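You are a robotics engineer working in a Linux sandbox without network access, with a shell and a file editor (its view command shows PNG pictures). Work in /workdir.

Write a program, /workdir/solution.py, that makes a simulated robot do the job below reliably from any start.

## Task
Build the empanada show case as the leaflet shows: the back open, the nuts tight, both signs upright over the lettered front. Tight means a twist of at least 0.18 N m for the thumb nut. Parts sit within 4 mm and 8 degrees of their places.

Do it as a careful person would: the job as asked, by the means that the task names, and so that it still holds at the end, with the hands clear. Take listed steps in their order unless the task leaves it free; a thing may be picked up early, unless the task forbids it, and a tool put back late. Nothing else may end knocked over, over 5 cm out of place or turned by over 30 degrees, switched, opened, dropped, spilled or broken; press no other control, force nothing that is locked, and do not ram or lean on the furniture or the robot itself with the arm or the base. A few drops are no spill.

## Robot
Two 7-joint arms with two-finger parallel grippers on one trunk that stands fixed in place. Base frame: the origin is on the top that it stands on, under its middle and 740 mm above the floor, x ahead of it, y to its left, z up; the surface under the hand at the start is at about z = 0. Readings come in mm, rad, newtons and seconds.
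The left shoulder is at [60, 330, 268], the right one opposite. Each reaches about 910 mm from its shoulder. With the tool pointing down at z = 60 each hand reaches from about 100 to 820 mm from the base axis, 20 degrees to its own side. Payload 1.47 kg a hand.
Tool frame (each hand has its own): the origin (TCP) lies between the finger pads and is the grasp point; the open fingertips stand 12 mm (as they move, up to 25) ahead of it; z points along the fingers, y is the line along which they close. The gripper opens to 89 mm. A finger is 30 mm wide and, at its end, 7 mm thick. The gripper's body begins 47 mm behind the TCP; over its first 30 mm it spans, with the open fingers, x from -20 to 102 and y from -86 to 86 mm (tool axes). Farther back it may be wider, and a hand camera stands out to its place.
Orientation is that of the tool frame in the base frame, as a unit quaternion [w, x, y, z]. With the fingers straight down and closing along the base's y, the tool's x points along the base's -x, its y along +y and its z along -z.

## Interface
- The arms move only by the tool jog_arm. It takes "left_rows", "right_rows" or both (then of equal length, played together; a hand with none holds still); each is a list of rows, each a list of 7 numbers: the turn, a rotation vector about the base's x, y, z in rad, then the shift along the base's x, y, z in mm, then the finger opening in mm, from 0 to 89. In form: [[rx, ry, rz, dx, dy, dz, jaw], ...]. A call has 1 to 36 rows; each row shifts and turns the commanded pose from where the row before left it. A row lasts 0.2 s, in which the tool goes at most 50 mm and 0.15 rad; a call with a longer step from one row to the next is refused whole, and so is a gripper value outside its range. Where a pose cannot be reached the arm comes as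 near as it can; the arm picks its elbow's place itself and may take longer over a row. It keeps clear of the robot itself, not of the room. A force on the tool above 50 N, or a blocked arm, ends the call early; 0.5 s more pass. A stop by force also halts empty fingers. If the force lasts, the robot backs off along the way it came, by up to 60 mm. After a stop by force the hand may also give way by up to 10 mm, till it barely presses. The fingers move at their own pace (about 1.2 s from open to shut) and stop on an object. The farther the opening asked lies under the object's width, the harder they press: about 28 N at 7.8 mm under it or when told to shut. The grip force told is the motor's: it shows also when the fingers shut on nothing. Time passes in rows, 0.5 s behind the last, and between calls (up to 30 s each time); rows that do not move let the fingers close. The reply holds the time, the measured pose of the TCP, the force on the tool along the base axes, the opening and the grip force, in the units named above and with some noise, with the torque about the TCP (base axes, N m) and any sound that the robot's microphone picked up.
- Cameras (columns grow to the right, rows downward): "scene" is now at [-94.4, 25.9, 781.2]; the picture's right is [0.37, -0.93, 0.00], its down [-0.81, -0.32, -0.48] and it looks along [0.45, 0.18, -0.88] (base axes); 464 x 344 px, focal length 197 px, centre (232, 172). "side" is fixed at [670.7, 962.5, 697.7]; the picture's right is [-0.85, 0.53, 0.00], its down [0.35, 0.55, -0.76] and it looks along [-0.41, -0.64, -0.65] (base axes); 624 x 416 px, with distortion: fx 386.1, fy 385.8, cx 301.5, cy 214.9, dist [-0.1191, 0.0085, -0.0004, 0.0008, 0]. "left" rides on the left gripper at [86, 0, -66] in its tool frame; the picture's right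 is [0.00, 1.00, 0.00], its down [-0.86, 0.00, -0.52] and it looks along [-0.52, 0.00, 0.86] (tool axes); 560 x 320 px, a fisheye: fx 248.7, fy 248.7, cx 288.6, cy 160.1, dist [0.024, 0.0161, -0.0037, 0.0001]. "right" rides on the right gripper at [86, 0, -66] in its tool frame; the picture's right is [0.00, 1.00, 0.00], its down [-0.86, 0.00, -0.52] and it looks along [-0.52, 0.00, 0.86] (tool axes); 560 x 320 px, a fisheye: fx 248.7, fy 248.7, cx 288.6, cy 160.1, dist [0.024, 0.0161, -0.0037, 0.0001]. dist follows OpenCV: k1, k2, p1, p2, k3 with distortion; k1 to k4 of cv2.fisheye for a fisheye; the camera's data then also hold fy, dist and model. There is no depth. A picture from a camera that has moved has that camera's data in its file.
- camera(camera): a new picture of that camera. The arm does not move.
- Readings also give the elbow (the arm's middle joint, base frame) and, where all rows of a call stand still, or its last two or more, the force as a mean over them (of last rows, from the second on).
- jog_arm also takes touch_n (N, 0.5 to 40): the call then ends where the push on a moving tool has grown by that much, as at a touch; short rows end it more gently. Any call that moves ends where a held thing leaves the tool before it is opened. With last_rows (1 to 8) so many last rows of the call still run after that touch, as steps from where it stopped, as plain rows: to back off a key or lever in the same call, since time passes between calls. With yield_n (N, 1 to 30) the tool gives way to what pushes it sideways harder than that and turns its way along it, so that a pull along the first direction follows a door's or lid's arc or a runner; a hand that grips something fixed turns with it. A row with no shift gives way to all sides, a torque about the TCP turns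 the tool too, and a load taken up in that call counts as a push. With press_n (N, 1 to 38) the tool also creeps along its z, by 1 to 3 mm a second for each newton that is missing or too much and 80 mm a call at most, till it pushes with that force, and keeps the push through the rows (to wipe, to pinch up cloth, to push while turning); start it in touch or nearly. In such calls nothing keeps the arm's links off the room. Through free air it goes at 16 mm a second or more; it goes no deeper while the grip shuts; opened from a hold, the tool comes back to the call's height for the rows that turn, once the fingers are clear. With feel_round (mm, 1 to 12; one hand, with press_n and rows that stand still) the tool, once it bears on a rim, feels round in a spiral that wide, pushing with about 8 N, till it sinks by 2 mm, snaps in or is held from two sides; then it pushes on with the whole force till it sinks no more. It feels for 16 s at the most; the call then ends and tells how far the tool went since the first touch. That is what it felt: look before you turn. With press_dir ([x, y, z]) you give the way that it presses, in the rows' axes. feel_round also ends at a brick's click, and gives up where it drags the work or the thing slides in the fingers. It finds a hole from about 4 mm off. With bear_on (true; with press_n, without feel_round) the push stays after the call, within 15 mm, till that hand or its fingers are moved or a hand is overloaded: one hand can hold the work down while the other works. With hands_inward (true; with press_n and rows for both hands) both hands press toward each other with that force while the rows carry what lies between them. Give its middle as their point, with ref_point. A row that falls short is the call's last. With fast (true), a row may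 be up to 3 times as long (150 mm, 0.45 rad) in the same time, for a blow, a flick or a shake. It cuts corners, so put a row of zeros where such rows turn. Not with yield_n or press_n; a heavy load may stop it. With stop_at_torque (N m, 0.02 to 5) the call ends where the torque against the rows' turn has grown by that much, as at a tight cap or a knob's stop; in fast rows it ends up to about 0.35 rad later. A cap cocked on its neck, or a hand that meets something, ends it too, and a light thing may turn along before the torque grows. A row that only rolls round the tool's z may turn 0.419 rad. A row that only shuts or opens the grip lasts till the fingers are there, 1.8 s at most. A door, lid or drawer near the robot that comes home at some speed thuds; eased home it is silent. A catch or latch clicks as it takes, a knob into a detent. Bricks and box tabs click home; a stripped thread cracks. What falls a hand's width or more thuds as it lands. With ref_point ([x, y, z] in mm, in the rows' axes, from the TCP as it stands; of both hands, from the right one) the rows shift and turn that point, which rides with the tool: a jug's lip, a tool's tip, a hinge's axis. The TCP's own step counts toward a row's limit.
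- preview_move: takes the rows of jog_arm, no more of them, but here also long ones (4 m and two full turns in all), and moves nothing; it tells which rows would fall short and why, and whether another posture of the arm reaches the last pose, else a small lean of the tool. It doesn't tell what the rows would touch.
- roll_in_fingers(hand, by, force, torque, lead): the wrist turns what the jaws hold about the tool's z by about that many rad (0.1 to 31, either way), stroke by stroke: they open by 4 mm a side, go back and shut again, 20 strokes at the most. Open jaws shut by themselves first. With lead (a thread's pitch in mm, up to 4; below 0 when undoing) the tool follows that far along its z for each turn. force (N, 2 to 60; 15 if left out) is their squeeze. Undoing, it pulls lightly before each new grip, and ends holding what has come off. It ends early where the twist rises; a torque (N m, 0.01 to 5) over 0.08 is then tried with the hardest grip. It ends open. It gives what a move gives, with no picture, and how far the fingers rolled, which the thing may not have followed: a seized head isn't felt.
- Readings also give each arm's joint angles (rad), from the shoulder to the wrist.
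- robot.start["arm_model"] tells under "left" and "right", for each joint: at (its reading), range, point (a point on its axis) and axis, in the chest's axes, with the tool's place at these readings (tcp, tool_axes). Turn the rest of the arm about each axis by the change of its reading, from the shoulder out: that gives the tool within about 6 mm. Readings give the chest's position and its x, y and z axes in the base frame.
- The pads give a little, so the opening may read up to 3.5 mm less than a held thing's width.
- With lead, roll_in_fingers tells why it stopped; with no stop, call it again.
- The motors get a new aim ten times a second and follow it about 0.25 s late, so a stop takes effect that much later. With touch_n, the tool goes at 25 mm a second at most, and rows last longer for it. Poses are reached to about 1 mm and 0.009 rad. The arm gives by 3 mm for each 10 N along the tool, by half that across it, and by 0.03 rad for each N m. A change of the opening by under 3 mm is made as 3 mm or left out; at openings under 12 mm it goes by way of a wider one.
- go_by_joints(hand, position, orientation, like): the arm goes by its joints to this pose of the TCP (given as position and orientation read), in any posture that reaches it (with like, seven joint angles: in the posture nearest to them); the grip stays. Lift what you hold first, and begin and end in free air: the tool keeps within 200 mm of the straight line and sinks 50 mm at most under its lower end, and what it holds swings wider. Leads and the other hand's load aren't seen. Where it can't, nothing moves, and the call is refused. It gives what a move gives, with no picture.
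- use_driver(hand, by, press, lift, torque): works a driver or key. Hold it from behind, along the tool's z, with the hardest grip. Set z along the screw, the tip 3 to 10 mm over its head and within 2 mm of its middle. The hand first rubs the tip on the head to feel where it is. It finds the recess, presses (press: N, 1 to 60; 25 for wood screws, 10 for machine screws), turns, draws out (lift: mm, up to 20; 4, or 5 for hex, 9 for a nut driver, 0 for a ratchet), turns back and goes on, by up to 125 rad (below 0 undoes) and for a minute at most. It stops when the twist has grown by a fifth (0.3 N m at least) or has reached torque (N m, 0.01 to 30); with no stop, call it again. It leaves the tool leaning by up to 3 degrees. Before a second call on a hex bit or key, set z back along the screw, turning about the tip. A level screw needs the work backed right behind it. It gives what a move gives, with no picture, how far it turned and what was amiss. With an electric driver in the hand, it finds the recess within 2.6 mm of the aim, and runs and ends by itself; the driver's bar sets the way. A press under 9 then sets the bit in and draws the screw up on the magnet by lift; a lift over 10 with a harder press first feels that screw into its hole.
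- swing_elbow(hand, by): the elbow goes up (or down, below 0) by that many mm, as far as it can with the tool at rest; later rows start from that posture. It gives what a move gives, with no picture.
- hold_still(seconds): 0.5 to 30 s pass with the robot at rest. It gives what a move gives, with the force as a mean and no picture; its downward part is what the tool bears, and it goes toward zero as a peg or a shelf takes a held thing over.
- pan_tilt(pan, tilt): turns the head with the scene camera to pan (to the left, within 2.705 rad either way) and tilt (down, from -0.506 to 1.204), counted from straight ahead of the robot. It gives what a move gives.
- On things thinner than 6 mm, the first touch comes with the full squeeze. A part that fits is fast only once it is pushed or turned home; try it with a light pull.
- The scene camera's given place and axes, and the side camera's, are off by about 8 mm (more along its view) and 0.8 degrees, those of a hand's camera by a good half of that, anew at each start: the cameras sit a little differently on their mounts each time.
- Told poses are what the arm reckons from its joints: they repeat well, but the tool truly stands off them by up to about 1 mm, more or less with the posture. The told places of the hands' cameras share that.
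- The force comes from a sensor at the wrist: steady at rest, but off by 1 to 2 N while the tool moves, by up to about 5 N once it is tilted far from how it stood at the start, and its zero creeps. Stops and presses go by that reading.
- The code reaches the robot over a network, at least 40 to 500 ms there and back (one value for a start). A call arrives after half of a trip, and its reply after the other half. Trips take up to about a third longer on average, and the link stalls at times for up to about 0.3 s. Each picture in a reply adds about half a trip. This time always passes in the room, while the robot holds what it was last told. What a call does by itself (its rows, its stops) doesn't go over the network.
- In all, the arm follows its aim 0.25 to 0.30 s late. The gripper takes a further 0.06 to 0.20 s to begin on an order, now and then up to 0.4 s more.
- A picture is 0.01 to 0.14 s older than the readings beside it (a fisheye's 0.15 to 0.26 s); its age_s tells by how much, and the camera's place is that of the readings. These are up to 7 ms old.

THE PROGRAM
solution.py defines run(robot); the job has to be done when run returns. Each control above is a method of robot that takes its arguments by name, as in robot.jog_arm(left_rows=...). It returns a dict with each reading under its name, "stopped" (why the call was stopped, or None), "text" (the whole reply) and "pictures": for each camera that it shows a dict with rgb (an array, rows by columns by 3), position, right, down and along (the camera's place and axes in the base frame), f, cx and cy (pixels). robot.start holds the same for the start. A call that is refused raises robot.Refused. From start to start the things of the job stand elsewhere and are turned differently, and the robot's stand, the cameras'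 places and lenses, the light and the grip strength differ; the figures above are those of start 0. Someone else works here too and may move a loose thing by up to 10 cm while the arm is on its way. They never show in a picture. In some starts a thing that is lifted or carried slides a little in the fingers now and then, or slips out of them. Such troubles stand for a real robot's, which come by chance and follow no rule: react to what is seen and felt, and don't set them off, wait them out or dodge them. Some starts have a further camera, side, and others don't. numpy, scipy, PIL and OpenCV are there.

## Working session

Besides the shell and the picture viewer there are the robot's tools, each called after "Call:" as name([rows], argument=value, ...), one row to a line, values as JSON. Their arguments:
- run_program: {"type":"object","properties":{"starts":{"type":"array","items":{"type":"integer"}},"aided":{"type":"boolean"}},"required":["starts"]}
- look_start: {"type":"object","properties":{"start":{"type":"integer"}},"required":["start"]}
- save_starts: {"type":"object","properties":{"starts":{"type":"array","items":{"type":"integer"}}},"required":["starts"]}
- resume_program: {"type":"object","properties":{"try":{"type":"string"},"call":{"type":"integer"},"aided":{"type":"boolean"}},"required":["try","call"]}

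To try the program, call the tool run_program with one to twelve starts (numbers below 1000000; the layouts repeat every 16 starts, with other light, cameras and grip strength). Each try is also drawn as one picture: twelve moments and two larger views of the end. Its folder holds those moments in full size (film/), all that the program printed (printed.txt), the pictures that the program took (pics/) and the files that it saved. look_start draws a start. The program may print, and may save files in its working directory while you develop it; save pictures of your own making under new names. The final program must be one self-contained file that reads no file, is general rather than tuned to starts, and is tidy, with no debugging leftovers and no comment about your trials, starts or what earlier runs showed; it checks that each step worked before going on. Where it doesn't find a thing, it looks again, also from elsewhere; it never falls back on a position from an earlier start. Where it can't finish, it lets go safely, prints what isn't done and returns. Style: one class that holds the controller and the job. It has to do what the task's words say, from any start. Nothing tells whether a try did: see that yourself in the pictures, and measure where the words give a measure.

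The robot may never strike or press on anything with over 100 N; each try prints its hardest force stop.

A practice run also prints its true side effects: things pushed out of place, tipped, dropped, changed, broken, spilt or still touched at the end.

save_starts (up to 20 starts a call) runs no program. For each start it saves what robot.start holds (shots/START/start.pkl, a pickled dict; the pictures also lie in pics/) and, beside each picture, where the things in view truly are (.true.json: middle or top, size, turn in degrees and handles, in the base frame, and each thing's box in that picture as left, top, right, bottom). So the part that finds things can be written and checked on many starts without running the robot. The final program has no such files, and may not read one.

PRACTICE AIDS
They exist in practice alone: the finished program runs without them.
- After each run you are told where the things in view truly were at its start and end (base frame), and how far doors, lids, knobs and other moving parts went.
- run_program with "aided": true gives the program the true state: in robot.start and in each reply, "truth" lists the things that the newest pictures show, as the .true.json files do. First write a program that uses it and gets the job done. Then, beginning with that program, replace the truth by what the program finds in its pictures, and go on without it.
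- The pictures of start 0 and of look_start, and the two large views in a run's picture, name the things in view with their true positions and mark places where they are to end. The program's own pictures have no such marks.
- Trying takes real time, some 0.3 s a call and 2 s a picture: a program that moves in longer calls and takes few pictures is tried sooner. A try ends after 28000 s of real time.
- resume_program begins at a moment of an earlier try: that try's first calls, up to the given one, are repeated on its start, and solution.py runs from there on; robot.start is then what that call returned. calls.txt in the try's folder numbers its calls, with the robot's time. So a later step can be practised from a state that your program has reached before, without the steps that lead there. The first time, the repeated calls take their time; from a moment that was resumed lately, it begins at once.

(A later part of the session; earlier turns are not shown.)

```bash
cd /workdir && cat src/c_find.py src/c_hand.py
```

```text
    # ---------------------------------------------------------------- keeping track of things

    def look(self):
        self.call('hold_still', seconds=0.5)
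        return self.develop(self.call('camera', camera=self.hand)['pictures'][self.hand], self.tool(), self.read('width'))

    def look_round(self, place):
        """Views of a place from all the sides that the arm gets to with ease."""
        self.grip(89)
        views = []
        for twist in range(-154, 155, 44):
            tools = [self.upright(*self.polar(place)[:2], CRUISE + 10, twist) @ pose(x=away) for away in (160, 110, 60, 0)]
            tools = [tool for tool in tools if self.strain(tool) < 30 and self.berth(at(tool, hand_points(89))).min() > 20]
            with suppress(OutOfReach):
                for tool in tools[:1]:
                    self.travel(tool)
                    views.append(self.look())
        return views

    def has(self, kind):
        return [thing for thing in self.built if thing.kind == kind]

    def stock(self, kind):
        return [thing for thing in self.loose if thing.kind == kind]

    def missing(self, kind):
        return COUNT.get(kind, 1) - len(self.has(kind)) - len(self.stock(kind))

    def calibrate(self, views):
        """Finds the base, with its front towards the robot, and measures the camera's mount on it."""
        score, base = self.spot('base', views, [])[0]
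        if score < 0.4:
            raise Trouble('the base is not in sight')
        base = base @ pose(yaw=180 * (base[:2, 1] @ base[:2, 3] < 0))
        for turn in (90, 0, -90, 180):
            tool = base @ pose(z=CRUISE - 30, yaw=turn) @ pose(x=-60) @ DOWN
            self.travel(tool)
            views = views + [self.look()]
        self.case = self.align_camera(views, base)

    def survey(self, wanted):
        """Looks over the whole table and takes stock, with a closer search if a wanted thing has gone astray."""
        views = []
        for x, y, yaw in SURVEY:
            self.travel(pose(x, y, CRUISE + 55, yaw=yaw) @ pose(pitch=12) @ DOWN)
            views.append(self.look())
        if self.case is None:
            self.calibrate(views)
        elif not self.track_case(views):
            self.seek_case(views)
        before, self.loose = self.loose, []
        for kind in ('roof', *RACKS, 'tray', *ROUND):
            self.identify(kind, views, [thing for thing in before if thing.kind == kind and not thing.astray])
        for rack in [thing for thing in self.loose if thing.kind in RACKS]:
            self.check_slots(rack, views, before)
        self.loose += [thing for thing in before if thing.astray and thing.kind != wanted]
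        for thing in before:
            if thing.astray and thing.kind == wanted:
                self.seek(wanted, thing.where)
        if self.missing(wanted) > 0:
            for rough in self.rummage(wanted, views, TABLE, 2, 100):
                if self.missing(wanted) > 0:
                    self.seek(wanted, middle(wanted, rough))

    def identify(self, kind, views, known):
        """Adds the things of a kind that stand on the table to the stock: found by colour, borne out by their edges."""
        doubt = (8, 8, 0, 0, 0, 0 if kind in ROUND else 4)
        fits = [self.fit(kind, thing.where, views, doubt) for thing in known]
        self.loose += [Thing(kind, where) for where, quality in fits if quality > 0.6]
        count = self.missing(kind)
        if count < 1:
            return
        taken = [('base', self.case)] + [(thing.kind, thing.where) for thing in self.loose]
        parts = [(kind, pose())] + [(part, pose(x, y, SIZE[kind][2])) for part, x, y in RACKS.get(kind, [])]
        found = []
        for score, rough in self.spot(kind, views, taken, count + 2):
            options = [rough @ pose(yaw=turn) for turn in (turns(kind) if kind in RACKS else [0])]
            if known and kind in RACKS:
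                options = [nearest(options, known[0].where)]
            where, quality = max((self.fit(parts, option, views, doubt) for option in options), key=lambda fit: fit[1])
            if score > 0.3 and score + quality > 0.8:
                found.append((score + quality, where))
        self.loose += [Thing(kind, where) for _, where in sorted(found, key=lambda pair: -pair[0])[:count]]
        if kind in RACKS and not found:
            self.loose += known  # something may cover it

    def check_slots(self, rack, views, before):
        """Adds the parts in a rack to the stock. Glass hardly shows from above, so a pane counts till it is taken."""
        for kind, x, y in RACKS[rack.kind]:
            slot, where = (rack.kind, x, y), rack.where @ pose(x, y, SIZE[rack.kind][2])
            if kind in PANES:
                there = any(thing.slot == slot for thing in before) or all(thing.kind != rack.kind for thing in before)
            else:
                where, quality = self.fit(kind, where, views, (2, 2, 0, 0, 0, 1))
                there = quality > 0.55
            if there:
                self.loose.append(Thing(kind, where, slot))

    def seek(self, kind, place):
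        """Looks closely round a place for things of a kind, however they lie, and puts them in the stock."""
        views = self.look_round(place)
        doubtful = [thing for thing in self.stock(kind) if not thing.slot and apart(thing.where, place) < 160
                    and self.fit(kind, thing.where, views, (2, 2, 0, 0, 0, 0))[1] < 0.85]
        self.loose = [thing for thing in self.loose if all(thing is not other for other in doubtful)]
        while self.missing(kind) > 0:
            roughs = self.rummage(kind, views, place[:2, 3] + [[-190], [190]], 8, 15)
            fits = sorted((self.fit_any(kind, rough, views) for rough in roughs), key=lambda fit: -fit[1])
            fits = [self.fit_any(kind, where, views) for where, _ in fits[:4]]
            where, quality = max((fit for fit in fits if self.vacant(kind, fit[0])), key=lambda fit: fit[1], default=(None, 0))
            if quality < (0.45 if kind in PANES else 0.62):
                break
            if kind in SIGNS and self.upside_down(where, views):
                where = flipped(kind, where)
            self.loose.append(Thing(kind, rested(kind, where, 4)))

    def vacant(self, kind, where):
        """Tells whether a thing could be at a pose without being inside another or one that is already known."""
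        centre = middle(kind, where)[None, :3, 3]
        return self.room(centre) > -3 and self.gaps(centre, self.fellows(kind))[0] > 5

    def fit_any(self, kind, rough, views):
        """The exact pose of a thing that may lie in any way, and the share of its edges that bear it out."""
        if rough[2, 2] < 0:
            rough = flipped(kind, rough)
        if kind in ROUND:
            options, tilt, twist = [rough, pose(*middle(kind, rough)[:3, 3] - [0, 0, halves(kind)[2]])], 15, 0
        else:
            twists, twist = {'post': ((0, 22, 45, 67), 11), 'roof': ((0, 180), 4)}.get(kind, ((0,), 4))
            options, tilt = [rough @ pose(yaw=turn) for turn in twists], 4
        fits = [self.fit(kind, option, views, (5, 5, 5, tilt, tilt, twist), middle(kind, option)) for option in options]
        where = max(fits, key=lambda fit: fit[1])[0]
        return self.fit(kind, where, views, (3, 3, 14 if kind == 'post' else 3, tilt / 2, tilt / 2, twist), middle(kind, where))

    def upside_down(self, sign, views):
        """Tells whether the lettering, which belongs in the upper half of a sign, is in the lower half of its pose."""
        votes = 0
        for view in views:
            eye = at(inv(sign), view.told[:3, 3])
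            face = np.copysign(3, eye[1])
            pixels = self.project(view, at(sign, [block((-22, face, low), (22, face, low + 8), 1) for low in (11, 25)]))
            if self.sample(view.free, pixels).all():
                lower, upper = self.sample(view.rgb, pixels).std(1).sum(1)
                votes += (eye[1] / norm(eye)) ** 2 * (lower - upper) / (lower + upper + 5)
        return votes > 0

    def landmarks(self):
        """The parts of the case that show where it stands, as far as it is built."""
        tips = [('rod tip', pose(x, y)) for x, y in RODS]
        if self.has('roof'):
            nuts = [('nut', nut.where) for nut in self.has('nut')]
            return [('roof', pose(z=EAVES))] + nuts + tips[len(nuts):]
        rods = [('rod', place) for _, place in tips if all(apart(place, post.where) > 1 for post in self.has('post'))]
        rings = [] if self.has('tray') else [('ring', pose(x, 0, DECK)) for x in RINGS]
        return [('base', pose())] + tips + rods + rings

    def track_case(self, views):
        """Follows small shifts of the case; tells whether it is still there."""
        where, quality = self.fit(self.landmarks(), self.case, views, (3, 3, 0, 0, 0, 1))
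        if quality > 0.4:
            self.case = where
        return quality > 0.4

    def seek_case(self, views):
        kind, height = ('roof', EAVES) if self.has('roof') else ('base', 0)
        _, rough = self.spot(kind, views, [], floor=height)[0]
        rough = rough @ pose(z=-height, yaw=180 * (rough[:2, 0] @ self.case[:2, 0] < 0))
        where, quality = self.fit(self.landmarks(), rough, views, (8, 8, 0, 0, 0, 4))
        if quality < 0.4:
            raise Trouble('the case is not in sight')
        self.case = where

    def track_loose(self, thing, close):
        """Takes a new look at a thing on the table.

        A thin one in a rack is placed with the help of the rack. From close by, a nut shows which way up it lies.
        """
        kind, where, views = thing.kind, thing.where, [self.look()]
        parts = [] if kind in PANES else [(kind, pose())]
        if thing.slot and kind != 'post':
            rack, x, y = thing.slot
            parts.append((rack, pose(-x, -y, -SIZE[rack][2])))
        doubt, frame = (7, 7, 0, 0, 0, 0 if kind in ROUND and slant(where) < 5 else 4), pose(*middle(kind, where)[:3, 3])
        fit = self.fit(parts, where, views, doubt, frame)
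        if close and kind == 'nut' and abs(frame[2, 3] - halves(kind)[2]) < 0.1:
            other, quality = self.fit(parts, flipped(kind, where), views, doubt, frame)
            fit = (other, quality) if quality > fit[1] + 0.1 else fit
        if fit[1] < 0.35:
            raise Trouble(f'the {kind} is not where it was')
        thing.where = fit[0]

    def track_held(self, view):
        """Measures how far the held thing has slid down in the fingers, then masks it out of the view."""
        kind = self.held.kind
        if kind not in PANES + SIGNS:
            doubt = (4, 0, 10, 0, 3, 0) if kind in ('tray', 'roof') else (0, 0, 10, 0, 0, 0)
            fits = [self.fit(kind, view.tool @ self.hold @ pose(z=-slide), [view], doubt) for slide in (4, 18, 30)]
            where, quality = max(fits, key=lambda fit: fit[1] - abs((inv(self.hold) @ inv(view.tool) @ fit[0])[2, 3]) / 300)
            if quality > 0.4:
                self.hold = inv(view.tool) @ where
        self.mask_held(view, kind, self.hold)

    def mask_held(self, view, kind, hold):
        half_x, half_y, height = np.add(SIZE[kind], 1)
        self.hide(view, at(view.tool @ hold, block((-half_x, -half_y, 0), (half_x, half_y, height), 10)))

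    # ---------------------------------------------------------------- taking and setting down

    def grasps(self, thing):
        """The ways to take a thing, in groups, the handiest first."""
        kind, where = thing.kind, thing.where
        if kind in ROUND and where[2, 2] < -0.7:  # it is righted in two goes, with a rest on its rim
            return rim_pinches(kind, where, 120, 3.5), *self.grasps(Thing(kind, flipped(kind, where)))
        if kind in ROUND and where[2, 2] < 0.7:
            return [rim_pinches(kind, where, lean, inset) for lean, inset in ((-78, 4.5), (-90, 5), (90, 7))]
        if kind in SIGNS and slant(where) > 50 or where[2, 2] < -0.5:
            return pinches(kind, where, (37, 45, 53)), pinches(kind, where, (90, 75, 110, 130))
        grasps = [where @ pose(0, HANDLE * (kind == 'roof'), GRASP[kind][0], yaw=turn) for turn in turns(kind)]
        if kind in ROUND and (thing.astray or self.cramped(where, thing) > 0):  # lean about the low corner of the fingertips
            leans = (12, 8), (22, 8), (32, 8), (22, 3), (26, 3), (30, 3), (42, 13), (54, 15)
            grasps += [grasp @ pose(z=(15 - shift) * np.sin(np.radians(lean)) - 26.5, pitch=side * lean)
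                       @ pose(-shift * side, 0, 25) for grasp in grasps for lean, shift in leans for side in (1, -1)]
        grasps = [grasp @ DOWN for grasp in grasps]
        if kind != 'post':
            return grasps,
        groups = grasps + pinches(kind, where, (30, 42, 54)), pinches(kind, where, (90, 72))
        return groups if thing.astray else (grasps, *groups)

    def approach(self, groups, opening, thing, lift):
        self.tried.append(self.go_over(groups, opening, thing, lift))
        self.jaw = self.opening = opening
        return self.tried[-1]

    def shut_on(self, thing, width):
        self.width = width
        self.grip(width - 9)
        if not self.gripping():
            raise Trouble(f'the fingers missed the {thing.kind}')
        self.held, self.loose = thing, [other for other in self.loose if other is not thing]

    def take(self, thing):
        """Picks a thing up, looking at it from high up and from close by."""
        kind = thing.kind
        height, width, opening = GRASP[kind]
        by_edges = kind in SIGNS and thing.where[2, 2] < np.cos(np.radians(50))
        if by_edges:
            width, opening = 2 * SIZE[kind][0], 2 * SIZE[kind][0] + 9
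        lift = 0 if kind in ROUND else 26  # straight up, out of its rack
        tool = self.approach(self.grasps(thing), opening, thing, lift)
        if kind == 'post' and tool[:3, 2] @ thing.where[:3, 2] > 0:
            thing.where = flipped(kind, thing.where)
        grasp = inv(thing.where) @ tool
        hover = pose(z=height - max(top for *_, top in bulk(kind)) - 40)
        for close in (False, True):
            axis = thing.where[:3, 2]
            self.track_loose(thing, close)
            if axis @ thing.where[:3, 2] < 0:
                return self.take(thing)
            self.move(thing.where @ grasp @ hover)
        if self.touch(pose(z=3 * by_edges) @ thing.where @ grasp, 5, 5):
            raise Trouble(f'the fingers met something at the {kind}')
        if by_edges and self.touch(pose(z=-6.5) @ self.aim, 1.5, 1):  # down to what it lies on
            self.move(pose(z=1.5) @ self.aim)
        self.shut_on(thing, width)
        missed = (inv(self.tool()) @ thing.where @ grasp)[0, 3]  # the fingers centre it the other way
        self.hold = pose(x=missed) @ inv(grasp)
        self.move(pose(z=lift) @ self.aim if lift else self.aim @ pose(z=-22), 6)
        self.rise()

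    def scoop(self, pane):
        """Takes a fallen pane by an edge; if it lies flat, the hand pinches it aslant and tips it up into line."""
        kind, width = pane.kind, GRASP[pane.kind][1]

        def around(edge, side, tilt, depth):
            """The tool with an edge so deep between the fingers, steeper than the pane by a tilt."""
            return edge @ pose(roll=-tilt) @ pose(0, depth * np.tan(np.radians(tilt)) / 2, 25 - depth, yaw=side) @ DOWN

        for tilt, depth, play in ((0, 32, 16), (0, 22, 7), (18, 24, 4), (33, 18, 3.5), (46, 14, 3)):
            opening = (width + depth * np.sin(np.radians(tilt))) / np.cos(np.radians(tilt)) + 2 * play
            mouth = block((-15, -opening / 2, -10), (15, opening / 2, 25), 4)  # nothing else may come between the fingers
            bites = [(where, edge, side) for where, edge, side, askew in edge_bites(kind, pane.where)
                     if (tilt < 20 or askew < 40) and self.room(at(around(edge, side, tilt, depth), mouth), pane) > 0]
            tools = [around(edge, side, tilt, depth) for _, edge, side in bites]
            with suppress(OutOfReach):
                tool = self.approach([tools], opening, pane, 60)
                break
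        else:
            raise OutOfReach(f'the hand finds no way to the {kind}')
        where, edge, side = bites[[other is tool for other in tools].index(True)]
        self.move(tool @ pose(z=-45))
        if self.touch(tool, 3, 3):
            raise Trouble(f'the fingers met something at the {kind}')
        if tilt:
            hinge = edge @ pose(z=at(inv(edge) @ middle(kind, where), corners(kind))[:, 2].min())
            self.grip(0)
            if not self.follow([around(hinge @ pose(roll=-tipped) @ inv(hinge) @ edge, side, tilt - tipped, depth)
                                for tipped in np.linspace(0, tilt, 2 + tilt // 3)]):
                raise Trouble(f'the {kind} would not tip up')
        self.shut_on(pane, width)
        self.hold = inv(around(edge, side, 0, depth)) @ where
        self.cruise = CRUISE + 85  # it may hang by a corner
        self.move(pose(z=30) @ self.aim, 6)
        self.rise()

    def regrip(self):
        """Stands the held pane on the table between loosened fingers, and brings them to the middle of its top edge."""
        self.stand()
        pane, self.held, self.cruise = self.held, None, CRUISE
        _, width, self.opening = GRASP[pane.kind]
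        self.loose.append(pane)
        self.grip(13)
        self.move(nearest(self.grasps(pane)[0], self.aim), 6)
        self.shut_on(pane, width)
        self.hold = inv(self.aim) @ pane.where
        self.rise()

    def release(self):
        """Lets go and draws the hand back."""
        self.held = None
        self.grip(self.opening)
        self.move(self.aim @ pose(z=-30), 15)
        self.rise()

    def fetch(self, kind):
        """Takes a thing of a kind, a stray one first, and changes the grasp till the fingers point along its upright."""
        if not self.stock(kind):
            raise Trouble(f'no {kind} is in sight')
        thing = min(self.stock(kind), key=lambda thing: apart(thing.where, self.case) - 1000 * thing.astray)
        if kind in PANES and thing.astray:
            self.scoop(thing)
            return self.regrip()
        for _ in range(7):
            unsure = kind == 'nut' and thing.astray  # which way up it is shows only on the table
            self.take(thing)
            if self.hold[2, 2] < -0.995 and not unsure:
                return
            self.set_down()
        raise Trouble(f'the {kind} could not be taken from above')

    def cramped(self, spot, ignore=None):
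        """How ill a spot on the table suits an upright hand, also once the case stands at its full height."""
        beside = (abs(at(inv(self.case), spot[:3, 3])[:2]) - SIZE['base'][:2]).max()
        low, high = at(spot, [[0, 0, 0]]), at(spot, [[0, 0, 95], [0, 0, 250]])
        return (max(0, 45 - self.room(low, ignore)) + max(0, 75 - min(self.room(high, ignore), *self.berth(high), beside))
                + self.strain(self.upright(*self.polar(spot)[:2], 30, 0)))

    def free_spots(self, kind, rest):
        """Two groups of poses on open patches of the table: the best are near the hand, and out of the panes' way."""
        def suits(spot):
            if self.room(at(middle(kind, spot), block(-halves(kind), halves(kind), 15))) < 12:
                return False
            return rest[2, 2] > 0.7 or any(self.cost(tool, 60) < 45 for tool in self.grasps(Thing(kind, spot))[0])

        spots = [pose(x, y) for x, y in block(*BENCH, 30)]
        spots.sort(key=lambda spot: 30 * self.cramped(spot) + apart(spot, self.aim) + 400 * (spot[1, 3] > self.case[1, 3]))
        return [list(filter(suits, [spot @ pose(yaw=turn) @ rest for spot in group for turn in range(0, 360, 45)]))
                for group in (spots[:4], spots[4:60:3])]

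    def free_nuts(self):
        """Moves the nuts away from the arm's foot and from the case, while the hand can still lean over that."""
        def cost(nut):
            return 100 * sum(apart(nut.where, tool) < 20 for tool in self.tried) - self.polar(nut.where)[1]

        for _ in range(4):
            nuts = [nut for nut in self.stock('nut') if nut.astray or self.cramped(nut.where, nut) > 20]
            if nuts:
                self.take(min(nuts, key=cost))
                self.set_down()

    def stand(self, slot=None):
        """Stands the held thing in a slot or on a free patch of the table, or lays it there if it is held from the side.

        A wide thing that lay level goes back to where it was.
        """
        thing, kind, rest = self.held, self.held.kind, pose()
        if self.hold[2, 2] > 0.7:
            rest = flipped(kind, rest)
        elif self.hold[2, 2] > -0.45:
            x, y = -self.hold[2, :2] / norm(self.hold[2, :2])
            tilt, lean = 90, np.degrees(np.arccos(-self.hold[2, 2]))
            if kind in ROUND:  # from a small tilt it tips on to its foot or its rim by itself
                tilt = lean - 61 if self.hold[0, 2] > 0 else max(90, lean - 23)
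            height = np.interp(tilt, (0, 45), halves(kind)[:0:-1])
            rest = pose(z=height, roll=tilt * y, pitch=-tilt * x) @ pose(z=-halves(kind)[2])
        if slot:
            rack, x, y = slot
            groups = [[self.stock(rack)[0].where @ pose(x, y, SIZE[rack][2], yaw=turn) for turn in turns(kind)]]
        elif kind in ('tray', 'roof') and not thing.astray:
            groups = [[thing.where]]
        else:
            groups = self.free_spots(kind, rest)
        raised = pose(z=max(0, 1 - at(rest @ inv(self.hold), hand_points(self.width))[:, 2].min()))  # for the fingertips
        tool = self.go_over([[raised @ spot @ inv(self.hold) for spot in spots] for spots in groups], self.opening)
        self.move(pose(z=45) @ tool)
        if slot:
            self.enter(SIZE[rack][2] + 10)
        if not self.touch(pose(z=-20) @ tool, 2, 4):
            raise Trouble(f'the {kind} met no table')
        thing.where, thing.slot = rested(kind, inv(raised) @ tool @ self.hold, 4 if slot else 20), slot

    def set_down(self):
        """Puts the held thing aside; a pane, which can't stand by itself, goes into its rack."""
        slots = [('pane rack', x, y) for kind, x, y in RACKS['pane rack'] if kind == self.held.kind]
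        self.stand(next((slot for slot in slots if all(slot != thing.slot for thing in self.loose)), None))
        self.loose.append(self.held)
        self.release()
```

```bash
cd /workdir && cat src/c_job.py src/dev.py; cat x11.py
```

```text
    # ---------------------------------------------------------------- building

    def bring(self, place, entry):
        """Carries the held thing to just over the entry, the height at which it first meets the case."""
        kind = self.held.kind
        options = [self.case @ place @ pose(yaw=turn) @ inv(self.hold) for turn in ([0] if kind == 'roof' else turns(kind))]
        place = inv(self.case) @ self.go_over([options], self.opening) @ self.hold
        hover = pose(z=entry + 14 - place[2, 3])
        for close in (False, True)[:1 + (entry + GRASP[kind][0] < CRUISE - 70)]:
            view = self.look()
            self.track_held(view)
            hidden = kind in ('tray', 'roof') or (close and kind == 'tea light')
            if not hidden and not self.track_case([view]):
                self.seek_case([view])
                raise Trouble('the case is not where it was')
            self.move(hover @ self.case @ place @ inv(self.hold))

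    def above(self, level):
        """How far the held thing's underside is over a level."""
        return (self.tool() @ self.hold)[2, 3] - level

    def sink(self, level, force, step=3):
        """Lowers the held thing till it touches or is a little under a level; tells whether it got there."""
        if self.above(level) > -4:
            self.touch(pose(z=-self.above(level) - 5) @ self.aim, force, step)
        if self.above(level) > 2.5:  # it may have slid in the fingers
            self.track_held(self.look())
        return self.above(level) < 2.5

    def enter(self, entry):
        """Lowers the held thing into the mouth of its place, feeling round where it bears on the rim."""
        for radius in (3, 5):
            if self.sink(entry - 5, 3) or self.sink(entry - 5, 6, 2):
                return
            self.feel(radius)
        if not self.sink(entry - 5, 6, 2):
            raise Trouble(f'the {self.held.kind} found no way in')

    def settle(self, level, nudges=()):
        """Lowers the held thing till it stands on its seat, nudging it where it catches."""
        if self.above(level) > 30:
            self.sink(level + 20, 7, 5)
        start = self.aim
        for nudge in (None, *nudges):
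            if nudge is not None:
                self.move(pose(z=self.aim[2, 3] + 2 - start[2, 3]) @ start @ nudge)
            if self.sink(level, 6, 2):
                if self.above(level) < -3.5:
                    raise Trouble(f'the {self.held.kind} met no seat')
                return
        raise Trouble(f'the {self.held.kind} would not go home')

    def insert(self, place, entry):
        self.bring(place, entry)
        self.enter(entry)
        self.settle(place[2, 3])

    def set_light(self, place):
        self.insert(place, DECK + 6)

    def set_tray(self, place):
        self.bring(place, LEDGE + 9)
        self.settle(LEDGE, [pose(x, y, -10) for x, y in ((2.5, 0), (-2.5, 0), (0, 2.5), (0, -2.5))])

    def set_post(self, place):
        """Threads the post on its rod and brings its foot down inside the bracket at the deck's corner."""
        self.bring(place, ROD_TOP)
        self.enter(ROD_TOP)
        x, y, _ = self.aim[:3, :3].T @ self.case[:3, :3] @ -np.sign(place[:3, 3])  # inward, in the tool's axes
        self.settle(DECK, [pose(roll=-lean * y, pitch=lean * x, yaw=turn)
                           for lean, turn in ((0.6, 0), (0.6, 2), (0.6, -2), (1.1, 0), (-0.5, 0))])

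    def set_pane(self, place):
        """Dips one corner into its slot, slides it to the slot's back, and levels the pane into the other slot."""
        self.bring(place, EAVES + 10)
        half = SIZE[self.held.kind][0]
        corner = self.aim @ self.hold @ pose(x=half)
        corner[2, 3] = EAVES
        dip = np.degrees(4 / half)

        def posed(along, across, height, dip=dip, swing=0):
            return corner @ pose(along, across, height, yaw=swing) @ pose(pitch=dip) @ pose(x=-half) @ inv(self.hold)

        def dipped(tool):
            return at(inv(corner) @ tool @ self.hold, [half, 0, 0])

        self.move(posed(4, 8, 30), 10)
        if not self.touch(posed(4, 8, -6), 2, 3):  # down on the post: the pane may have slid in the fingers
            raise Trouble('the pane met no post')
        self.hold = pose(z=dipped(self.tool())[2]) @ self.hold
        self.follow([posed(4, 8, 3), posed(4, 8, 3), posed(-7, 8, 3), posed(-7, 8, 3)])
        self.move(posed(-7, 0, 3, swing=-dip), 4)  # the far end stays beside its rod
        if not self.touch(posed(15, 0, 3, swing=-dip), 2, 1.2):  # along to the rod, which stands in the post's middle
            raise Trouble('the pane met no rod')
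        along = dipped(self.tool())[0] - 5.5
        self.move(posed(along, 0, 3, swing=-dip))
        for across in SEARCH:
            self.move(posed(along, across, 3), 10)
            if not self.touch(posed(along, across, -4.5), 2, 2):
                break
        else:
            raise Trouble('the pane found no slot')
        self.touch(posed(along + 5, across, -4.5), 2, 1)
        along = dipped(self.aim)[0] - 0.3
        for swing in np.degrees(np.array(SEARCH) / (2 * half)):
            self.move(posed(along, across, -4.5, dip, swing), 2)
            self.touch(posed(along, across, -6, 0, swing), 2.5, 1)
            if at(self.tool() @ self.hold, [-half, 0, 0])[2] < EAVES - 3:
                break
        else:
            raise Trouble('the pane found no second slot')
        self.touch(posed(along - 0.7, across, -25, 0, swing), 4, 3)
        self.settle(DECK)

    def set_roof(self, place):
        """Threads the roof on the rods; it may catch once more where their thread ends."""
        self.bring(place, ROD_TOP)
        self.enter(ROD_TOP)
        for turn in (0, 0.4, -0.8):
            if self.sink(EAVES, 6, 2):
                break
            self.move(self.aim @ pose(yaw=turn))
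            self.feel(2)
        self.settle(EAVES)

    def set_sign(self, place):
        """Touches the roof with the sign, which may have slid in the fingers, then puts it in its holder."""
        self.bring(place, HOLDER_TOP + 8)
        over = self.aim
        self.move(pose(*15 * self.case[:3, 1]) @ over)
        if not self.touch(pose(z=-self.above(ROOF_TOP) - 6) @ self.aim, 2):
            raise Trouble('the sign met no roof')
        self.hold = pose(z=self.above(ROOF_TOP)) @ self.hold
        self.move(pose(z=HOLDER_TOP - ROOF_TOP + 4) @ self.aim)
        self.move(pose(z=self.aim[2, 3] - over[2, 3]) @ over, 10)
        self.enter(HOLDER_TOP)
        self.settle(ROOF_TOP)

    def set_nut(self, place):
        self.bring(place, ROD_TOP)
        for radius in (3, 4, 5):
            self.enter(ROD_TOP)
            over = self.aim
            caught = self.touch(over @ pose(y=4), 2.5, 1)  # a nut that is on its rod can't go sideways
            self.move(over)
            if caught:
                return self.screw(place)
            self.feel(radius)
        raise Trouble('the nut found no rod')

    def screw(self, place):
        """Runs the nut down with long strokes of the wrist and a light grip, then tightens it slowly with a firm one."""
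        nut, self.held = self.held, None
        grasp, width, _ = GRASP['nut']
        bearing, distance, *_ = self.polar(self.aim @ self.hold)
        height = self.tool()[2, 3]
        twists = np.arange(-165, 166, 5)
        fits = [place[1, 3] < 0 or self.upright(bearing, distance, height, t)[:3, 0] @ self.case[:3, 1] < 0.4 for t in twists]
        span = max((list(run) for fit, run in itertools.groupby(zip(twists, fits), key=lambda pair: pair[1]) if fit), key=len)
        first, last = span[-1][0], span[0][0]

        def stroke(start, end, level, step=23):
            count = int(abs(end - start) / step) + 1
            return [self.upright(bearing, distance, level, t) for t in np.linspace(start, end, count + 1)[1:]]

        firm, turned, torque = False, 0, TIGHT
        while turned < 12 * 360:
            end = max(last, first - 60) if firm else last
            height = max(ROOF_TOP + grasp + 0.5, height - PITCH * (first - end) / 360)
            turned += first - end
            path = [self.aim, pose(z=9) @ self.aim, *stroke(self.polar(self.aim)[3], first, self.aim[2, 3] + 9)]
            path += [self.upright(bearing, distance, height, first)] * 2
            try:
                self.follow(path, [width + 8] * (len(path) - 1) + [0 if firm else width - 4])
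                stopped = not self.follow(stroke(first, end, height, 2.5 if firm else 23), stop_at_torque=torque if firm else 0.1)
            except OutOfReach:
                first, last = first - 10, min(last + 10, first - 70)
                continue
            if not self.gripping():
                raise Trouble('the nut came off its rod')
            if firm and stopped:
                return
            firm, torque = stopped, max(0.2, torque - 0.01 * firm)  # a weak grip may slip short of the whole margin
            if turned > 8 * 360:  # it should be home by now: try it with a light pull
                self.held = nut
                if not self.touch(pose(z=16) @ self.aim, 4, 1.5):
                    raise Trouble('the nut did not catch its thread')
                self.held = None
        raise Trouble('the nut never came tight')

    def shows(self, kind, place, views):
        """Tells whether some views show a part where it belongs."""
        self.track_case(views)
        where, quality = self.fit(kind, self.case @ place, views, (3, 3, 0, 0, 0, 0 if kind in ROUND else 2))
        return quality > 0.45 and apart(where, self.case @ place) < 4

    def in_place(self, kind, place):
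        """Checks in a picture, and if in doubt from all round, that a part is where it belongs."""
        if kind in PANES:  # glass shows only from the side
            over = pose(z=CRUISE - DECK) @ self.case @ place
            with suppress(OutOfReach):
                self.go_over([[over @ pose(yaw=turn) @ pose(x=-70) @ DOWN for turn in (90, -90)]], self.jaw)
        return self.shows(kind, place, [self.look()]) or self.shows(kind, place, self.look_round(self.case @ place))

    def clear_hand(self):
        """Frees the hand after a mishap, setting down what it still holds."""
        if self.held:
            self.rise()
            self.set_down()
        self.cruise = CRUISE
        self.grip(self.opening)
        self.rise()

    def attempt(self, kind, place, method):
        self.fetch(kind)
        for _ in range(2):
            try:
                method(place)
                break
            except Trouble as trouble:
                if not self.held:
                    raise
                print(f'{kind}: {trouble}')
                self.rise()
                if kind in PANES:  # it may have turned in the fingers
                    self.regrip()
        else:
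            raise Trouble(f'the {kind} would not go in')
        self.release()
        self.built.append(Thing(kind, place))
        if not self.in_place(kind, place):
            self.built.pop()
            self.loose.append(Thing(kind, pose(z=1) @ self.case @ place))
            raise Trouble(f'the {kind} does not show in its place')

    def persist(self, kind, action, *arguments):
        """Tries an action on a kind of thing till it works, taking stock anew after each mishap."""
        self.tried, unsure = [], not self.stock(kind)
        for again in range(6):
            try:
                if again:
                    self.clear_hand()
                if unsure:
                    self.survey(kind)
                return action(*arguments)
            except (Trouble, self.robot.Refused) as trouble:
                print(f'{kind}: {trouble}')
                unsure = not isinstance(trouble, OutOfReach)
        raise Trouble(f'the {kind} is not in place')

    def build_in(self, kind, place, method):
        """One step of the leaflet."""
        self.persist(kind, self.attempt, kind, place, method)

    def steps(self):
        yield from (('tea light', pose(x, 0, DECK), self.set_light) for x in RINGS)
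        yield 'tray', pose(z=LEDGE), self.set_tray
        yield from (('post', pose(x, y, DECK), self.set_post) for x, y in RODS)
        yield 'long pane', pose(0, RODS[0][1], DECK), self.set_pane
        yield from (('short pane', pose(x, 0, DECK, yaw=90), self.set_pane) for x in (-RODS[0][0], RODS[0][0]))
        yield 'roof', pose(z=EAVES), self.set_roof
        yield from (('nut', pose(x, y, ROOF_TOP), self.set_nut) for x, y in RODS)
        yield from ((kind, pose(x, y, ROOF_TOP), self.set_sign) for kind, (x, y) in HOLDERS.items())

    def run(self):
        steps = list(self.steps())
        try:
            self.use('right')
            self.travel(self.upright(-65, 470, CRUISE + 85, 35))
            self.use('left')
            for kind, place, method in steps:
                self.build_in(kind, place, method)
                if kind == 'tray':
                    with suppress(Trouble):
                        self.persist('nut', self.free_nuts)
                    self.clear_hand()
        except (Trouble, self.robot.Refused) as trouble:
            left = [kind for kind, *_ in steps[len(self.built):]]
            with suppress(Trouble, self.robot.Refused):
                self.clear_hand()
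            print(f'Stopped: {trouble}. Not done:', ', '.join(left))
        else:
            print('The show case is built.')


def run(robot):
    Builder(robot).run()


# ======================================================================== development wrapper
import pickle, time, traceback
np.set_printoptions(precision=1, suppress=True, linewidth=250)
ALLROUND = lambda s: False; WALL = 5400; PROBE = False
NAMES = {'roof': 'show case roof', 'tray': 'warming tray', 'tea light': 'tea light', 'nut': 'thumb nut', 'post': 'slotted post',
         'base': 'show case base', 'black sign': 'black flavour sign', 'yellow sign': 'yellow flavour sign',
         'long pane': 'long pane', 'short pane': 'short pane'}


class Dev(Builder):
    def __init__(s, robot):
        s.log = open('log.txt', 'w'); s.views = []; s.fits = []; s.truth = []; s.known = {}; s.quiet = 0; s.wall = {}; s.t0 = time.time(); s.drop = None; s.states = []; s.anys = []
        super().__init__(robot)

    def say(s, *a):
        print('%6.1f' % s.reading['time'], *a, file=s.log, flush=True)

    def call(s, control, **k):
        t0 = time.time()
        if t0 - s.t0 > WALL: raise KeyboardInterrupt
        try: r = super().call(control, **k); s.wall[control] = s.wall.get(control, 0) + time.time() - t0
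        except s.robot.Refused as e:
            s.say('REFUSED', control, e, k.get('position')); raise
        extra = [l for l in r['text'].split('\n') if not l.startswith(('left_', 'right_', 'chest', 'time', 'head', 'stops so far', 'every row', 'left joints allow', 'right joints allow'))]
        extra = [l.split('; the commanded')[0].replace('the force on the tool changed by as much as was asked', 'TOUCH').replace(' (left hand)', '') for l in extra]
        if r.get('truth') is not None:
            s.truth = r['truth']['things'] if isinstance(r['truth'], dict) else r['truth']
        if control not in ('camera', 'hold_still', 'preview_move') or (extra and control != 'camera'):
            rows = k.get(s.hand + '_rows', [])
            opts = {a: b for a, b in k.items() if a not in ('left_rows', 'right_rows', 'position', 'orientation', 'like', 'hand')}
            t = s.tool(); p = s.polar(t)
            loc = '' if s.case is None or apart(t, s.case) > 150 else 'case%s' % at(inv(s.case), t[:3, 3])[:2]
            s.say('  ', control[:4], len(rows) or '', opts or '', t[:3, 3], loc, 'tw%.0f' % p[3], 'e%.0f' % s.read('elbow')[2], 'j3 %.2f' % s.read('joint angles')[2], *([s.read('joint angles')] if 'out of reach' in r['text'] else []), 'w', s.read('width'),
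                  'F', np.array(s.read('ft_force')), 'T', s.read('torque'), *extra)
        return r

    def look(s):
        v = super().look(); v.index = len(s.views)
        cv2.imwrite('v%03d.png' % v.index, v.lens['rgb'][:, :, ::-1])
        s.views.append(dict(lens={k: x for k, x in v.lens.items() if k != 'rgb'}, tool=v.tool, width=s.read('width'), truth=s.truth, time=s.reading['time'],
                            held=s.held and (s.held.kind, s.hold)))
        if s.held:
            k = s.held.kind; T = [t for t in s.truth if t['name'] == NAMES[k]]
            h = max(b[4] for b in bulk(k)) / 2; c = at(v.tool @ s.hold, [0, 0, h])
            if T:
                t = min(T, key=lambda t: norm(np.array(t['centre']) - c))
                s.say('   truth in hand', (np.array(t['centre']) - c) @ v.tool[:3, :3], 'tilt', t['tilt'])
        return v

    def fit(s, kind, guess, views, doubt, frame=None):
        w, q = super().fit(kind, guess, views, doubt, frame)
        if s.quiet: return w, q
        held = bool(s.held and kind == s.held.kind and doubt[2])
        parts = kind; kind = kind if isinstance(kind, str) else 'base' if guess is s.case else kind[0][0]; kind = ('long pane' if abs(parts[0][1][0, 3]) < 1 else 'short pane') if kind == 'pane rack' and len(parts) == 1 else kind
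        s.fits.append(dict(parts=parts, kind=kind, guess=guess, views=[v.index for v in views], doubt=doubt, frame=frame, held=held, where=w, q=q, mount=s.mount, white=s.white))
        f = guess if frame is None else frame
        d = difference(inv(f) @ guess, inv(f) @ w)
        if len(views) == 1 or kind in RACKS or kind == 'base' or kind.endswith('pane'): s.say(' fit#%d' % (len(s.fits) - 1), kind, 'v%d' % views[-1].index, 'q%.2f' % q, w[:2, 3], 'd', d[np.flatnonzero(doubt)], 'HELD' if held else s.versus(kind, w, views))
        return w, q

    def versus(s, kind, w, views):
        T = [t for v in views for t in s.views[v.index]['truth'] if t['name'] == NAMES.get(kind)]
        if not T: return ''
        c = at(w, [0, 0, max(b[4] for b in bulk(kind)) / 2 if kind != 'base' else 0])
        t = min(T, key=lambda t: norm(t['centre'] - c)); m = 15 if kind in ROUND else 90
        return 'vs truth %s %.1f z%.0f tilt %s/%.0f' % (c - t['centre'], 0 if kind in ROUND else (heading(w) - t['yaw'] + m / 2) % m - m / 2, t['foot_top_z'][0], t['tilt'], np.degrees(np.arccos(np.clip(w[2, 2], -1, 1))))

    def fit_any(s, kind, rough, views):
        s.quiet += 1; w, q = super().fit_any(kind, rough, views); s.quiet -= 1
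        s.fits.append(dict(parts=kind, kind=kind, guess=rough, views=[v.index for v in views], doubt=None, frame=None, held=False, where=w, q=q, mount=s.mount, white=s.white))
        s.anys.append((q, len(s.fits) - 1, w, views)); return w, q

    def rummage(s, kind, views, area, count, spacing):
        t0 = time.time(); r = super().rummage(kind, views, area, count, spacing)
        s.states.append(dict(kind=kind, views=[v.index for v in views], area=area, loose=[Thing(t.kind, t.where, t.slot) for t in s.loose], built=list(s.built), case=s.case, mount=s.mount, white=s.white))
        s.say(' rummage#%d' % (len(s.states) - 1), kind, 'v%d+%d' % (views[0].index, len(views)) if views else 'NO VIEWS', '%.0fs' % (time.time() - t0), *[middle(kind, w)[:3, 3] for w in r[:3]]); return r

    def seek(s, kind, place):
        s.say(' seek', kind, place[:3, 3]); s.anys = []; super().seek(kind, place)
        for q, k, w, views in sorted(s.anys, key=lambda a: -a[0])[:2]: s.say('  any#%d' % k, 'q%.2f' % q, middle(kind, w)[:3, 3], s.versus(kind, w, views))
        for t in s.stock(kind):
            if not t.slot: s.say('  stock', kind, middle(kind, t.where)[:3, 3], 'z axis', t.where[:3, 2], s.versus(kind, t.where, s.anys[0][3]) if s.anys else '')

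    def go_over(s, tools, opening, ignore=None, lift=0):
        t = super().go_over(tools, opening, ignore, lift)
        s.say(' chose', t[:3, 3], 'slant %.0f twist %.0f room %.0f berth %.0f strain %.0f' % (slant(t), s.polar(t)[3], s.room(at(t, hand_points(opening)), ignore), s.berth(at(t, hand_points(opening))).min(), s.strain(t))); return t

    def follow(s, path, jaws=None, **o):
        """Practice drop: opens the fingers after s.drop rows of a carry."""
        if s.held and s.drop is not None and not o:
            if s.drop < len(path):
                k, s.drop = s.drop, None; w = s.width
                path = (list(path) + [path[-1]] * 4)[:k + 4]; s.say('DROP', s.held.kind, path[k][:3, 3])
                held, s.held = s.held, None
                super().follow(path, [s.jaw] * k + [min(89, w + 5)] * 4); s.held = held; s.grip(max(0, w - 9))
                return True
            s.drop -= len(path)
        return super().follow(path, jaws, **o)

    def layout(s):
        T = s.robot.start.get('truth') or []; T = T['things'] if isinstance(T, dict) else T
        L = [(400, 195), (408, 194), (390, 235), (374, 225), (388, 212), (413, 204), (376, 225), (392, 220), (414, 203), (399, 227), (390, 171), (358, 229), (404, 237), (369, 212), (396, 210), (399, 220)]
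        return [int(norm(np.add(L, 0.5) - t['centre'][:2], axis=1).argmin()) for t in T if t['name'] == 'show case base'][0]

    def spot(s, kind, *a, **k):
        r = super().spot(kind, *a, **k); s.say(' spot', kind, *['%.2f%s' % (q, w[:2, 3]) for q, w in r]); return r

    def build_in(s, kind, place, method):
        s.say('=====', kind, place[:2, 3])
        try: super().build_in(kind, place, method)
        except Exception as e:
            print('GAVE UP', kind, '' if isinstance(e, Trouble) else traceback.format_exc(limit=-2)[-400:]); s.drop = None
            with suppress(Exception): s.clear_hand()

    def survey(s, wanted):
        n = len(s.views); s.say(' survey', wanted, 'v%d' % n); super().survey(wanted); seen = {}
        for v in s.views[n:]:
            for t in v['truth']: seen[t['name'], tuple(t['centre'])] = t
        for t in seen.values():
            if t['tilt'] > 3 and t['name'] in NAMES.values(): s.say('TILTED', t['name'], t['centre'], 'case', at(inv(s.case), t['centre']), t['tilt'], t['foot_top_z'])
        if len(s.built): s.say(' stock', *['%s%s%s' % (t.kind, '*' * bool(t.astray), '' if t.slot else t.where[:2, 3].round()) for t in s.loose if t.kind not in RACKS])

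    def take(s, thing):
        s.say(' take', thing.kind, thing.where[:3, 3], 'slant %.0f' % slant(thing.where), thing.slot or ''); super().take(thing)

    def screw(s, place):
        super().screw(place); s.call('hold_still', seconds=1); s.say('TORQUE', s.read('torque')[2], 'grip', s.read('gripper_force'))
        if PROBE:
            for _ in range(2): s.follow([s.aim @ pose(yaw=2.5 * k) for k in range(1, 7)]); s.say('SLIP', s.read('torque')[2])

    def scoop(s, thing):
        s.say(' scoop', thing.kind, thing.where[:3, 3], 'slant %.0f' % slant(thing.where)); super().scoop(thing)

    def stand(s, slot=None):
        s.say(' stand', s.held.kind, slot or ''); super().stand(slot)

    def in_place(s, kind, place):
        r = super().in_place(kind, place)
        if ALLROUND(s): 
            views = s.look_round(s.case @ place); n = len(s.fits); ok = s.shows(kind, place, views); f = s.fits[-1]
            s.say('ALLROUND', kind, ok, len(views), 'q%.2f' % f['q'], 'off %.1f' % apart(f['where'], s.case @ place))
        return r

    def steps(s):
        only = ONLY(s.layout()) if callable(ONLY) else ONLY
        return [step for k, step in enumerate(super().steps()) if only is None or k in only]


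def run(robot):
    global print
    d = Dev(robot); plain = print
    def print(*a, **k):
        if 'file' not in k: d.say('PRINT', *a)
        plain(*a, **k)
    try: d.run()
    except KeyboardInterrupt: print('WALL')
    except Exception: print(traceback.format_exc(limit=-2)[-400:])
    d.say('END', 'wall %.0f' % (time.time() - d.t0), {k: int(v) for k, v in d.wall.items()}); plain('built', len(d.built)); plain('end', d.reading['time'], [t.kind for t in d.built][-1:])
    flat = lambda things: [(t.kind, t.where, t.slot) for t in things]
    pickle.dump((d.views, d.fits), open('log.pkl', 'wb')); pickle.dump([dict(x, loose=flat(x['loose']), built=flat(x['built'])) for x in d.states], open('states.pkl', 'wb'))
WALL = 2900
def job(s):
    global ALLROUND
    s.use('right'); s.travel(s.upright(-65, 470, CRUISE + 85, 35)); s.use('left')
    steps = list(Builder.steps(s)); n = s.layout(); rng = np.random.default_rng(n + 300)
    early = lambda: int(rng.integers(6, 11)); late = lambda: int(rng.integers(11, 24))
    def go(k, drop=None, check=False):
        global ALLROUND
        if s.reading['time'] > 1150: return
        ALLROUND = lambda s: check
        s.drop = drop; s.build_in(*steps[k]); s.drop = None
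    if n in (12, 13, 14, 15, 0):
        for k in (3, 4, 5, 6): go(k)
        go(7, early(), n < 14); go(8, early(), n < 14); go(9, early() if n % 2 else late(), n == 14)
    elif n in (1, 2, 5):
        for k in (3, 4, 5, 6): go(k)
        go(10, 10 + n, True); go(15, early(), True); go(16, early() if n < 5 else late(), True); go(11, None, True); go(13, None, True)
    elif n in (3, 7):
        go(0, early(), True); go(1, late(), True); go(2, None, True)
        s.drop = early()
        with suppress(Trouble): s.persist('nut', s.free_nuts)
        s.drop = None; s.clear_hand()
    else:
        go(0, early(), False); go(1, early(), False)
        go(3, early(), True); go(4, early()); go(5, late(), True); go(6, early())
Dev.run = job
```

```bash
cd /workdir && ls runs/038_start127 | head -20; cat runs/038_start127/printed.txt | tail; tail -5 runs/038_start127/calls.txt; ./lg runs/038_start127/log.txt | tail -25 | cut -c1-260
```

```text
calls.txt
film
film.png
log.txt
pics
printed.txt
solution.py
v000.png
v001.png
v002.png
v003.png
v004.png
v005.png
v006.png
v007.png
v008.png
v009.png
v010.png
v011.png
v012.png
long pane: the long pane left the fingers
short pane: the short pane left the fingers
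327 606.6 s hold_still
328 606.9 s camera
329 609.7 s go_by_joints
330 610.9 s hold_still
331 611.2 s camera
 534.2 DROP short pane [182.2 495.3 315. ]
 536.6 8 [182.3 495.7 315.5] tw18 e479 w 8.0 F [-0.1 -0.7 0.3] T [0.11,-0.04,0.0] heard: thud
 537.8 1 [182.3 495.7 315.4] tw18 e479 w 0.0 F [0. -0.5 0.5] T [0.08,-0.02,0.0]
 537.8 PRINT short pane: the short pane left the fingers
 539.3 1 [182.3 495.7 315.4] tw18 e479 w 24.0 F [0.3 -0.6 0.4] T [0.08,0.03,0.0]
 539.3 survey short pane v52
 541.5 go_b [400.1 560.3 370.4] tw-34 e561 w 24.0 F [0.3 -0.3 0.9] T [0.06,0.04,0.01]
 545.7 go_b [299.7 400.3 370.3] tw-106 e528 w 24.0 F [0.2 -0.1 0.8] T [0.04,0.0,0.0]
 550.8 go_b [399.7 300.4 370.4] case[-79.6 -8.3] tw5 e536 w 24.0 F [0.1 -0.4 0.6] T [0.07,0.01,0.01]
 555.9 go_b [300.2 200.6 370.1] case[30. -96.8] tw118 e542 w 24.0 F [0. -0.4 0.9] T [0.03,-0.02,0.0]
 560.0 go_b [221. -19.3 369.1] tw155 e565 w 24.0 F [-0.1 -1.1 1. ] T [0.14,-0.02,0.0]
 565.2 go_b [300.1 -170.2 369.9] tw65 e543 w 24.0 F [0.3 -0.4 0.8] T [0.06,0.04,0.01]
 569.4 go_b [380. -1.4 369.9] tw46 e566 w 24.0 F [0. -0.6 0.9] T [0.1,0.0,0.01]
 570.6 fit#126 base v58 q0.72 [399.7 220.5] d [-0.2 0.1 0.1] vs truth [0.7 0.5 -84. ] 0.1 z0 tilt 0/0
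 570.6 seek short pane [182.2 495.4 211. ]
 578.4 1 [379.8 -0.3 369.8] tw46 e566 w 88.4 F [0. -0.4 1. ] T [0.07,0.01,0.01]
 583.3 go_b [171.1 436.3 324.6] tw-144 e435 w 88.4 F [0.3 -0.2 0.9] T [0.03,0.01,0.0]
 587.5 go_b [270.4 361.9 324.8] tw-65 e486 w 88.4 F [0.5 -0.5 0.8] T [0.09,0.05,0.0]
 590.9 go_b [338.6 461.5 324.8] tw-38 e542 w 88.4 F [0. 0. 0.4] T [0.02,-0.03,0.0]
 594.0 go_b [318.5 579.7 324.7] tw-12 e558 w 88.4 F [0.4 -0.1 0.3] T [0.04,0.03,-0.01]
 598.0 go_b [222.2 650.1 325.1] tw12 e558 w 88.4 F [0.1 -0.3 0.4] T [0.05,-0.01,0.0]
 601.3 go_b [103.8 634.2 325. ] tw38 e541 w 88.4 F [0.1 -0.5 0.8] T [0.08,0.0,0.0]
 605.3 go_b [28.2 540.8 324.9] tw65 e486 w 88.4 F [-0.1 -0.2 0.4] T [0.04,-0.03,-0.01]
 609.7 go_b [128.7 467.2 325. ] tw144 e435 w 88.4 F [0.1 -0.1 0.5] T [0.01,0.0,-0.01]
 610.9 rummage#1 short pane v59+8 9s [179.4 496.6 66.9] [177.8 498.3 83.5] [154.3 506.6 71.7]
```

```bash
cd /workdir && grep -h ALLROUND runs/038_*/log.txt; grep -c -i "leant" runs/038_*/log.txt; free -m; dmesg 2>/dev/null | tail -5
```

```text
 497.1 ALLROUND long pane False 8 q0.37 off 1.5
 720.9 ALLROUND short pane False 8 q0.30 off 2.6
 680.8 ALLROUND long pane True 8 q0.46 off 0.6
 941.5 ALLROUND short pane False 8 q0.43 off 1.2
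 589.6 ALLROUND long pane True 8 q0.48 off 1.0
 828.0 ALLROUND short pane False 8 q0.43 off 2.5
 524.7 ALLROUND roof True 8 q0.86 off 0.1
 700.6 ALLROUND black sign True 8 q0.86 off 0.5
 862.5 ALLROUND yellow sign False 8 q0.43 off 1.9
1069.8 ALLROUND nut True 8 q0.77 off 0.5
1305.3 ALLROUND nut True 8 q0.81 off 1.1
 432.2 ALLROUND roof True 8 q0.85 off 0.1
 803.8 ALLROUND black sign True 8 q0.89 off 0.6
 949.5 ALLROUND yellow sign True 8 q0.98 off 0.9
1155.3 ALLROUND nut True 8 q0.82 off 0.2
 319.5 ALLROUND tea light True 8 q0.90 off 0.5
 539.1 ALLROUND tea light True 8 q0.88 off 1.4
 624.1 ALLROUND tray True 8 q0.58 off 2.5
 516.9 ALLROUND post True 8 q0.85 off 1.1
 984.7 ALLROUND post True 8 q0.87 off 0.4
 472.0 ALLROUND roof True 8 q0.85 off 0.1
 620.0 ALLROUND black sign True 8 q0.92 off 0.4
 780.0 ALLROUND yellow sign True 8 q0.88 off 0.3
 924.5 ALLROUND nut True 8 q0.81 off 0.4
1292.9 ALLROUND nut True 8 q0.79 off 0.3
 480.2 ALLROUND post True 8 q0.84 off 0.9
 234.6 ALLROUND tea light True 8 q0.87 off 1.3
 412.2 ALLROUND tea light True 8 q0.83 off 1.9
 471.7 ALLROUND tray True 8 q0.63 off 2.9
runs/038_start124/log.txt:0
runs/038_start125/log.txt:0
runs/038_start126/log.txt:1
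runs/038_start127/log.txt:0
runs/038_start128/log.txt:0
runs/038_start129/log.txt:3
runs/038_start130/log.txt:0
runs/038_start131/log.txt:0
runs/038_start132/log.txt:0
runs/038_start133/log.txt:0
runs/038_start134/log.txt:0
runs/038_start135/log.txt:0
               total        used        free      shared  buff/cache   available
Mem:            3984         345        3389          13         489        3638
Swap:              0           0           0
```

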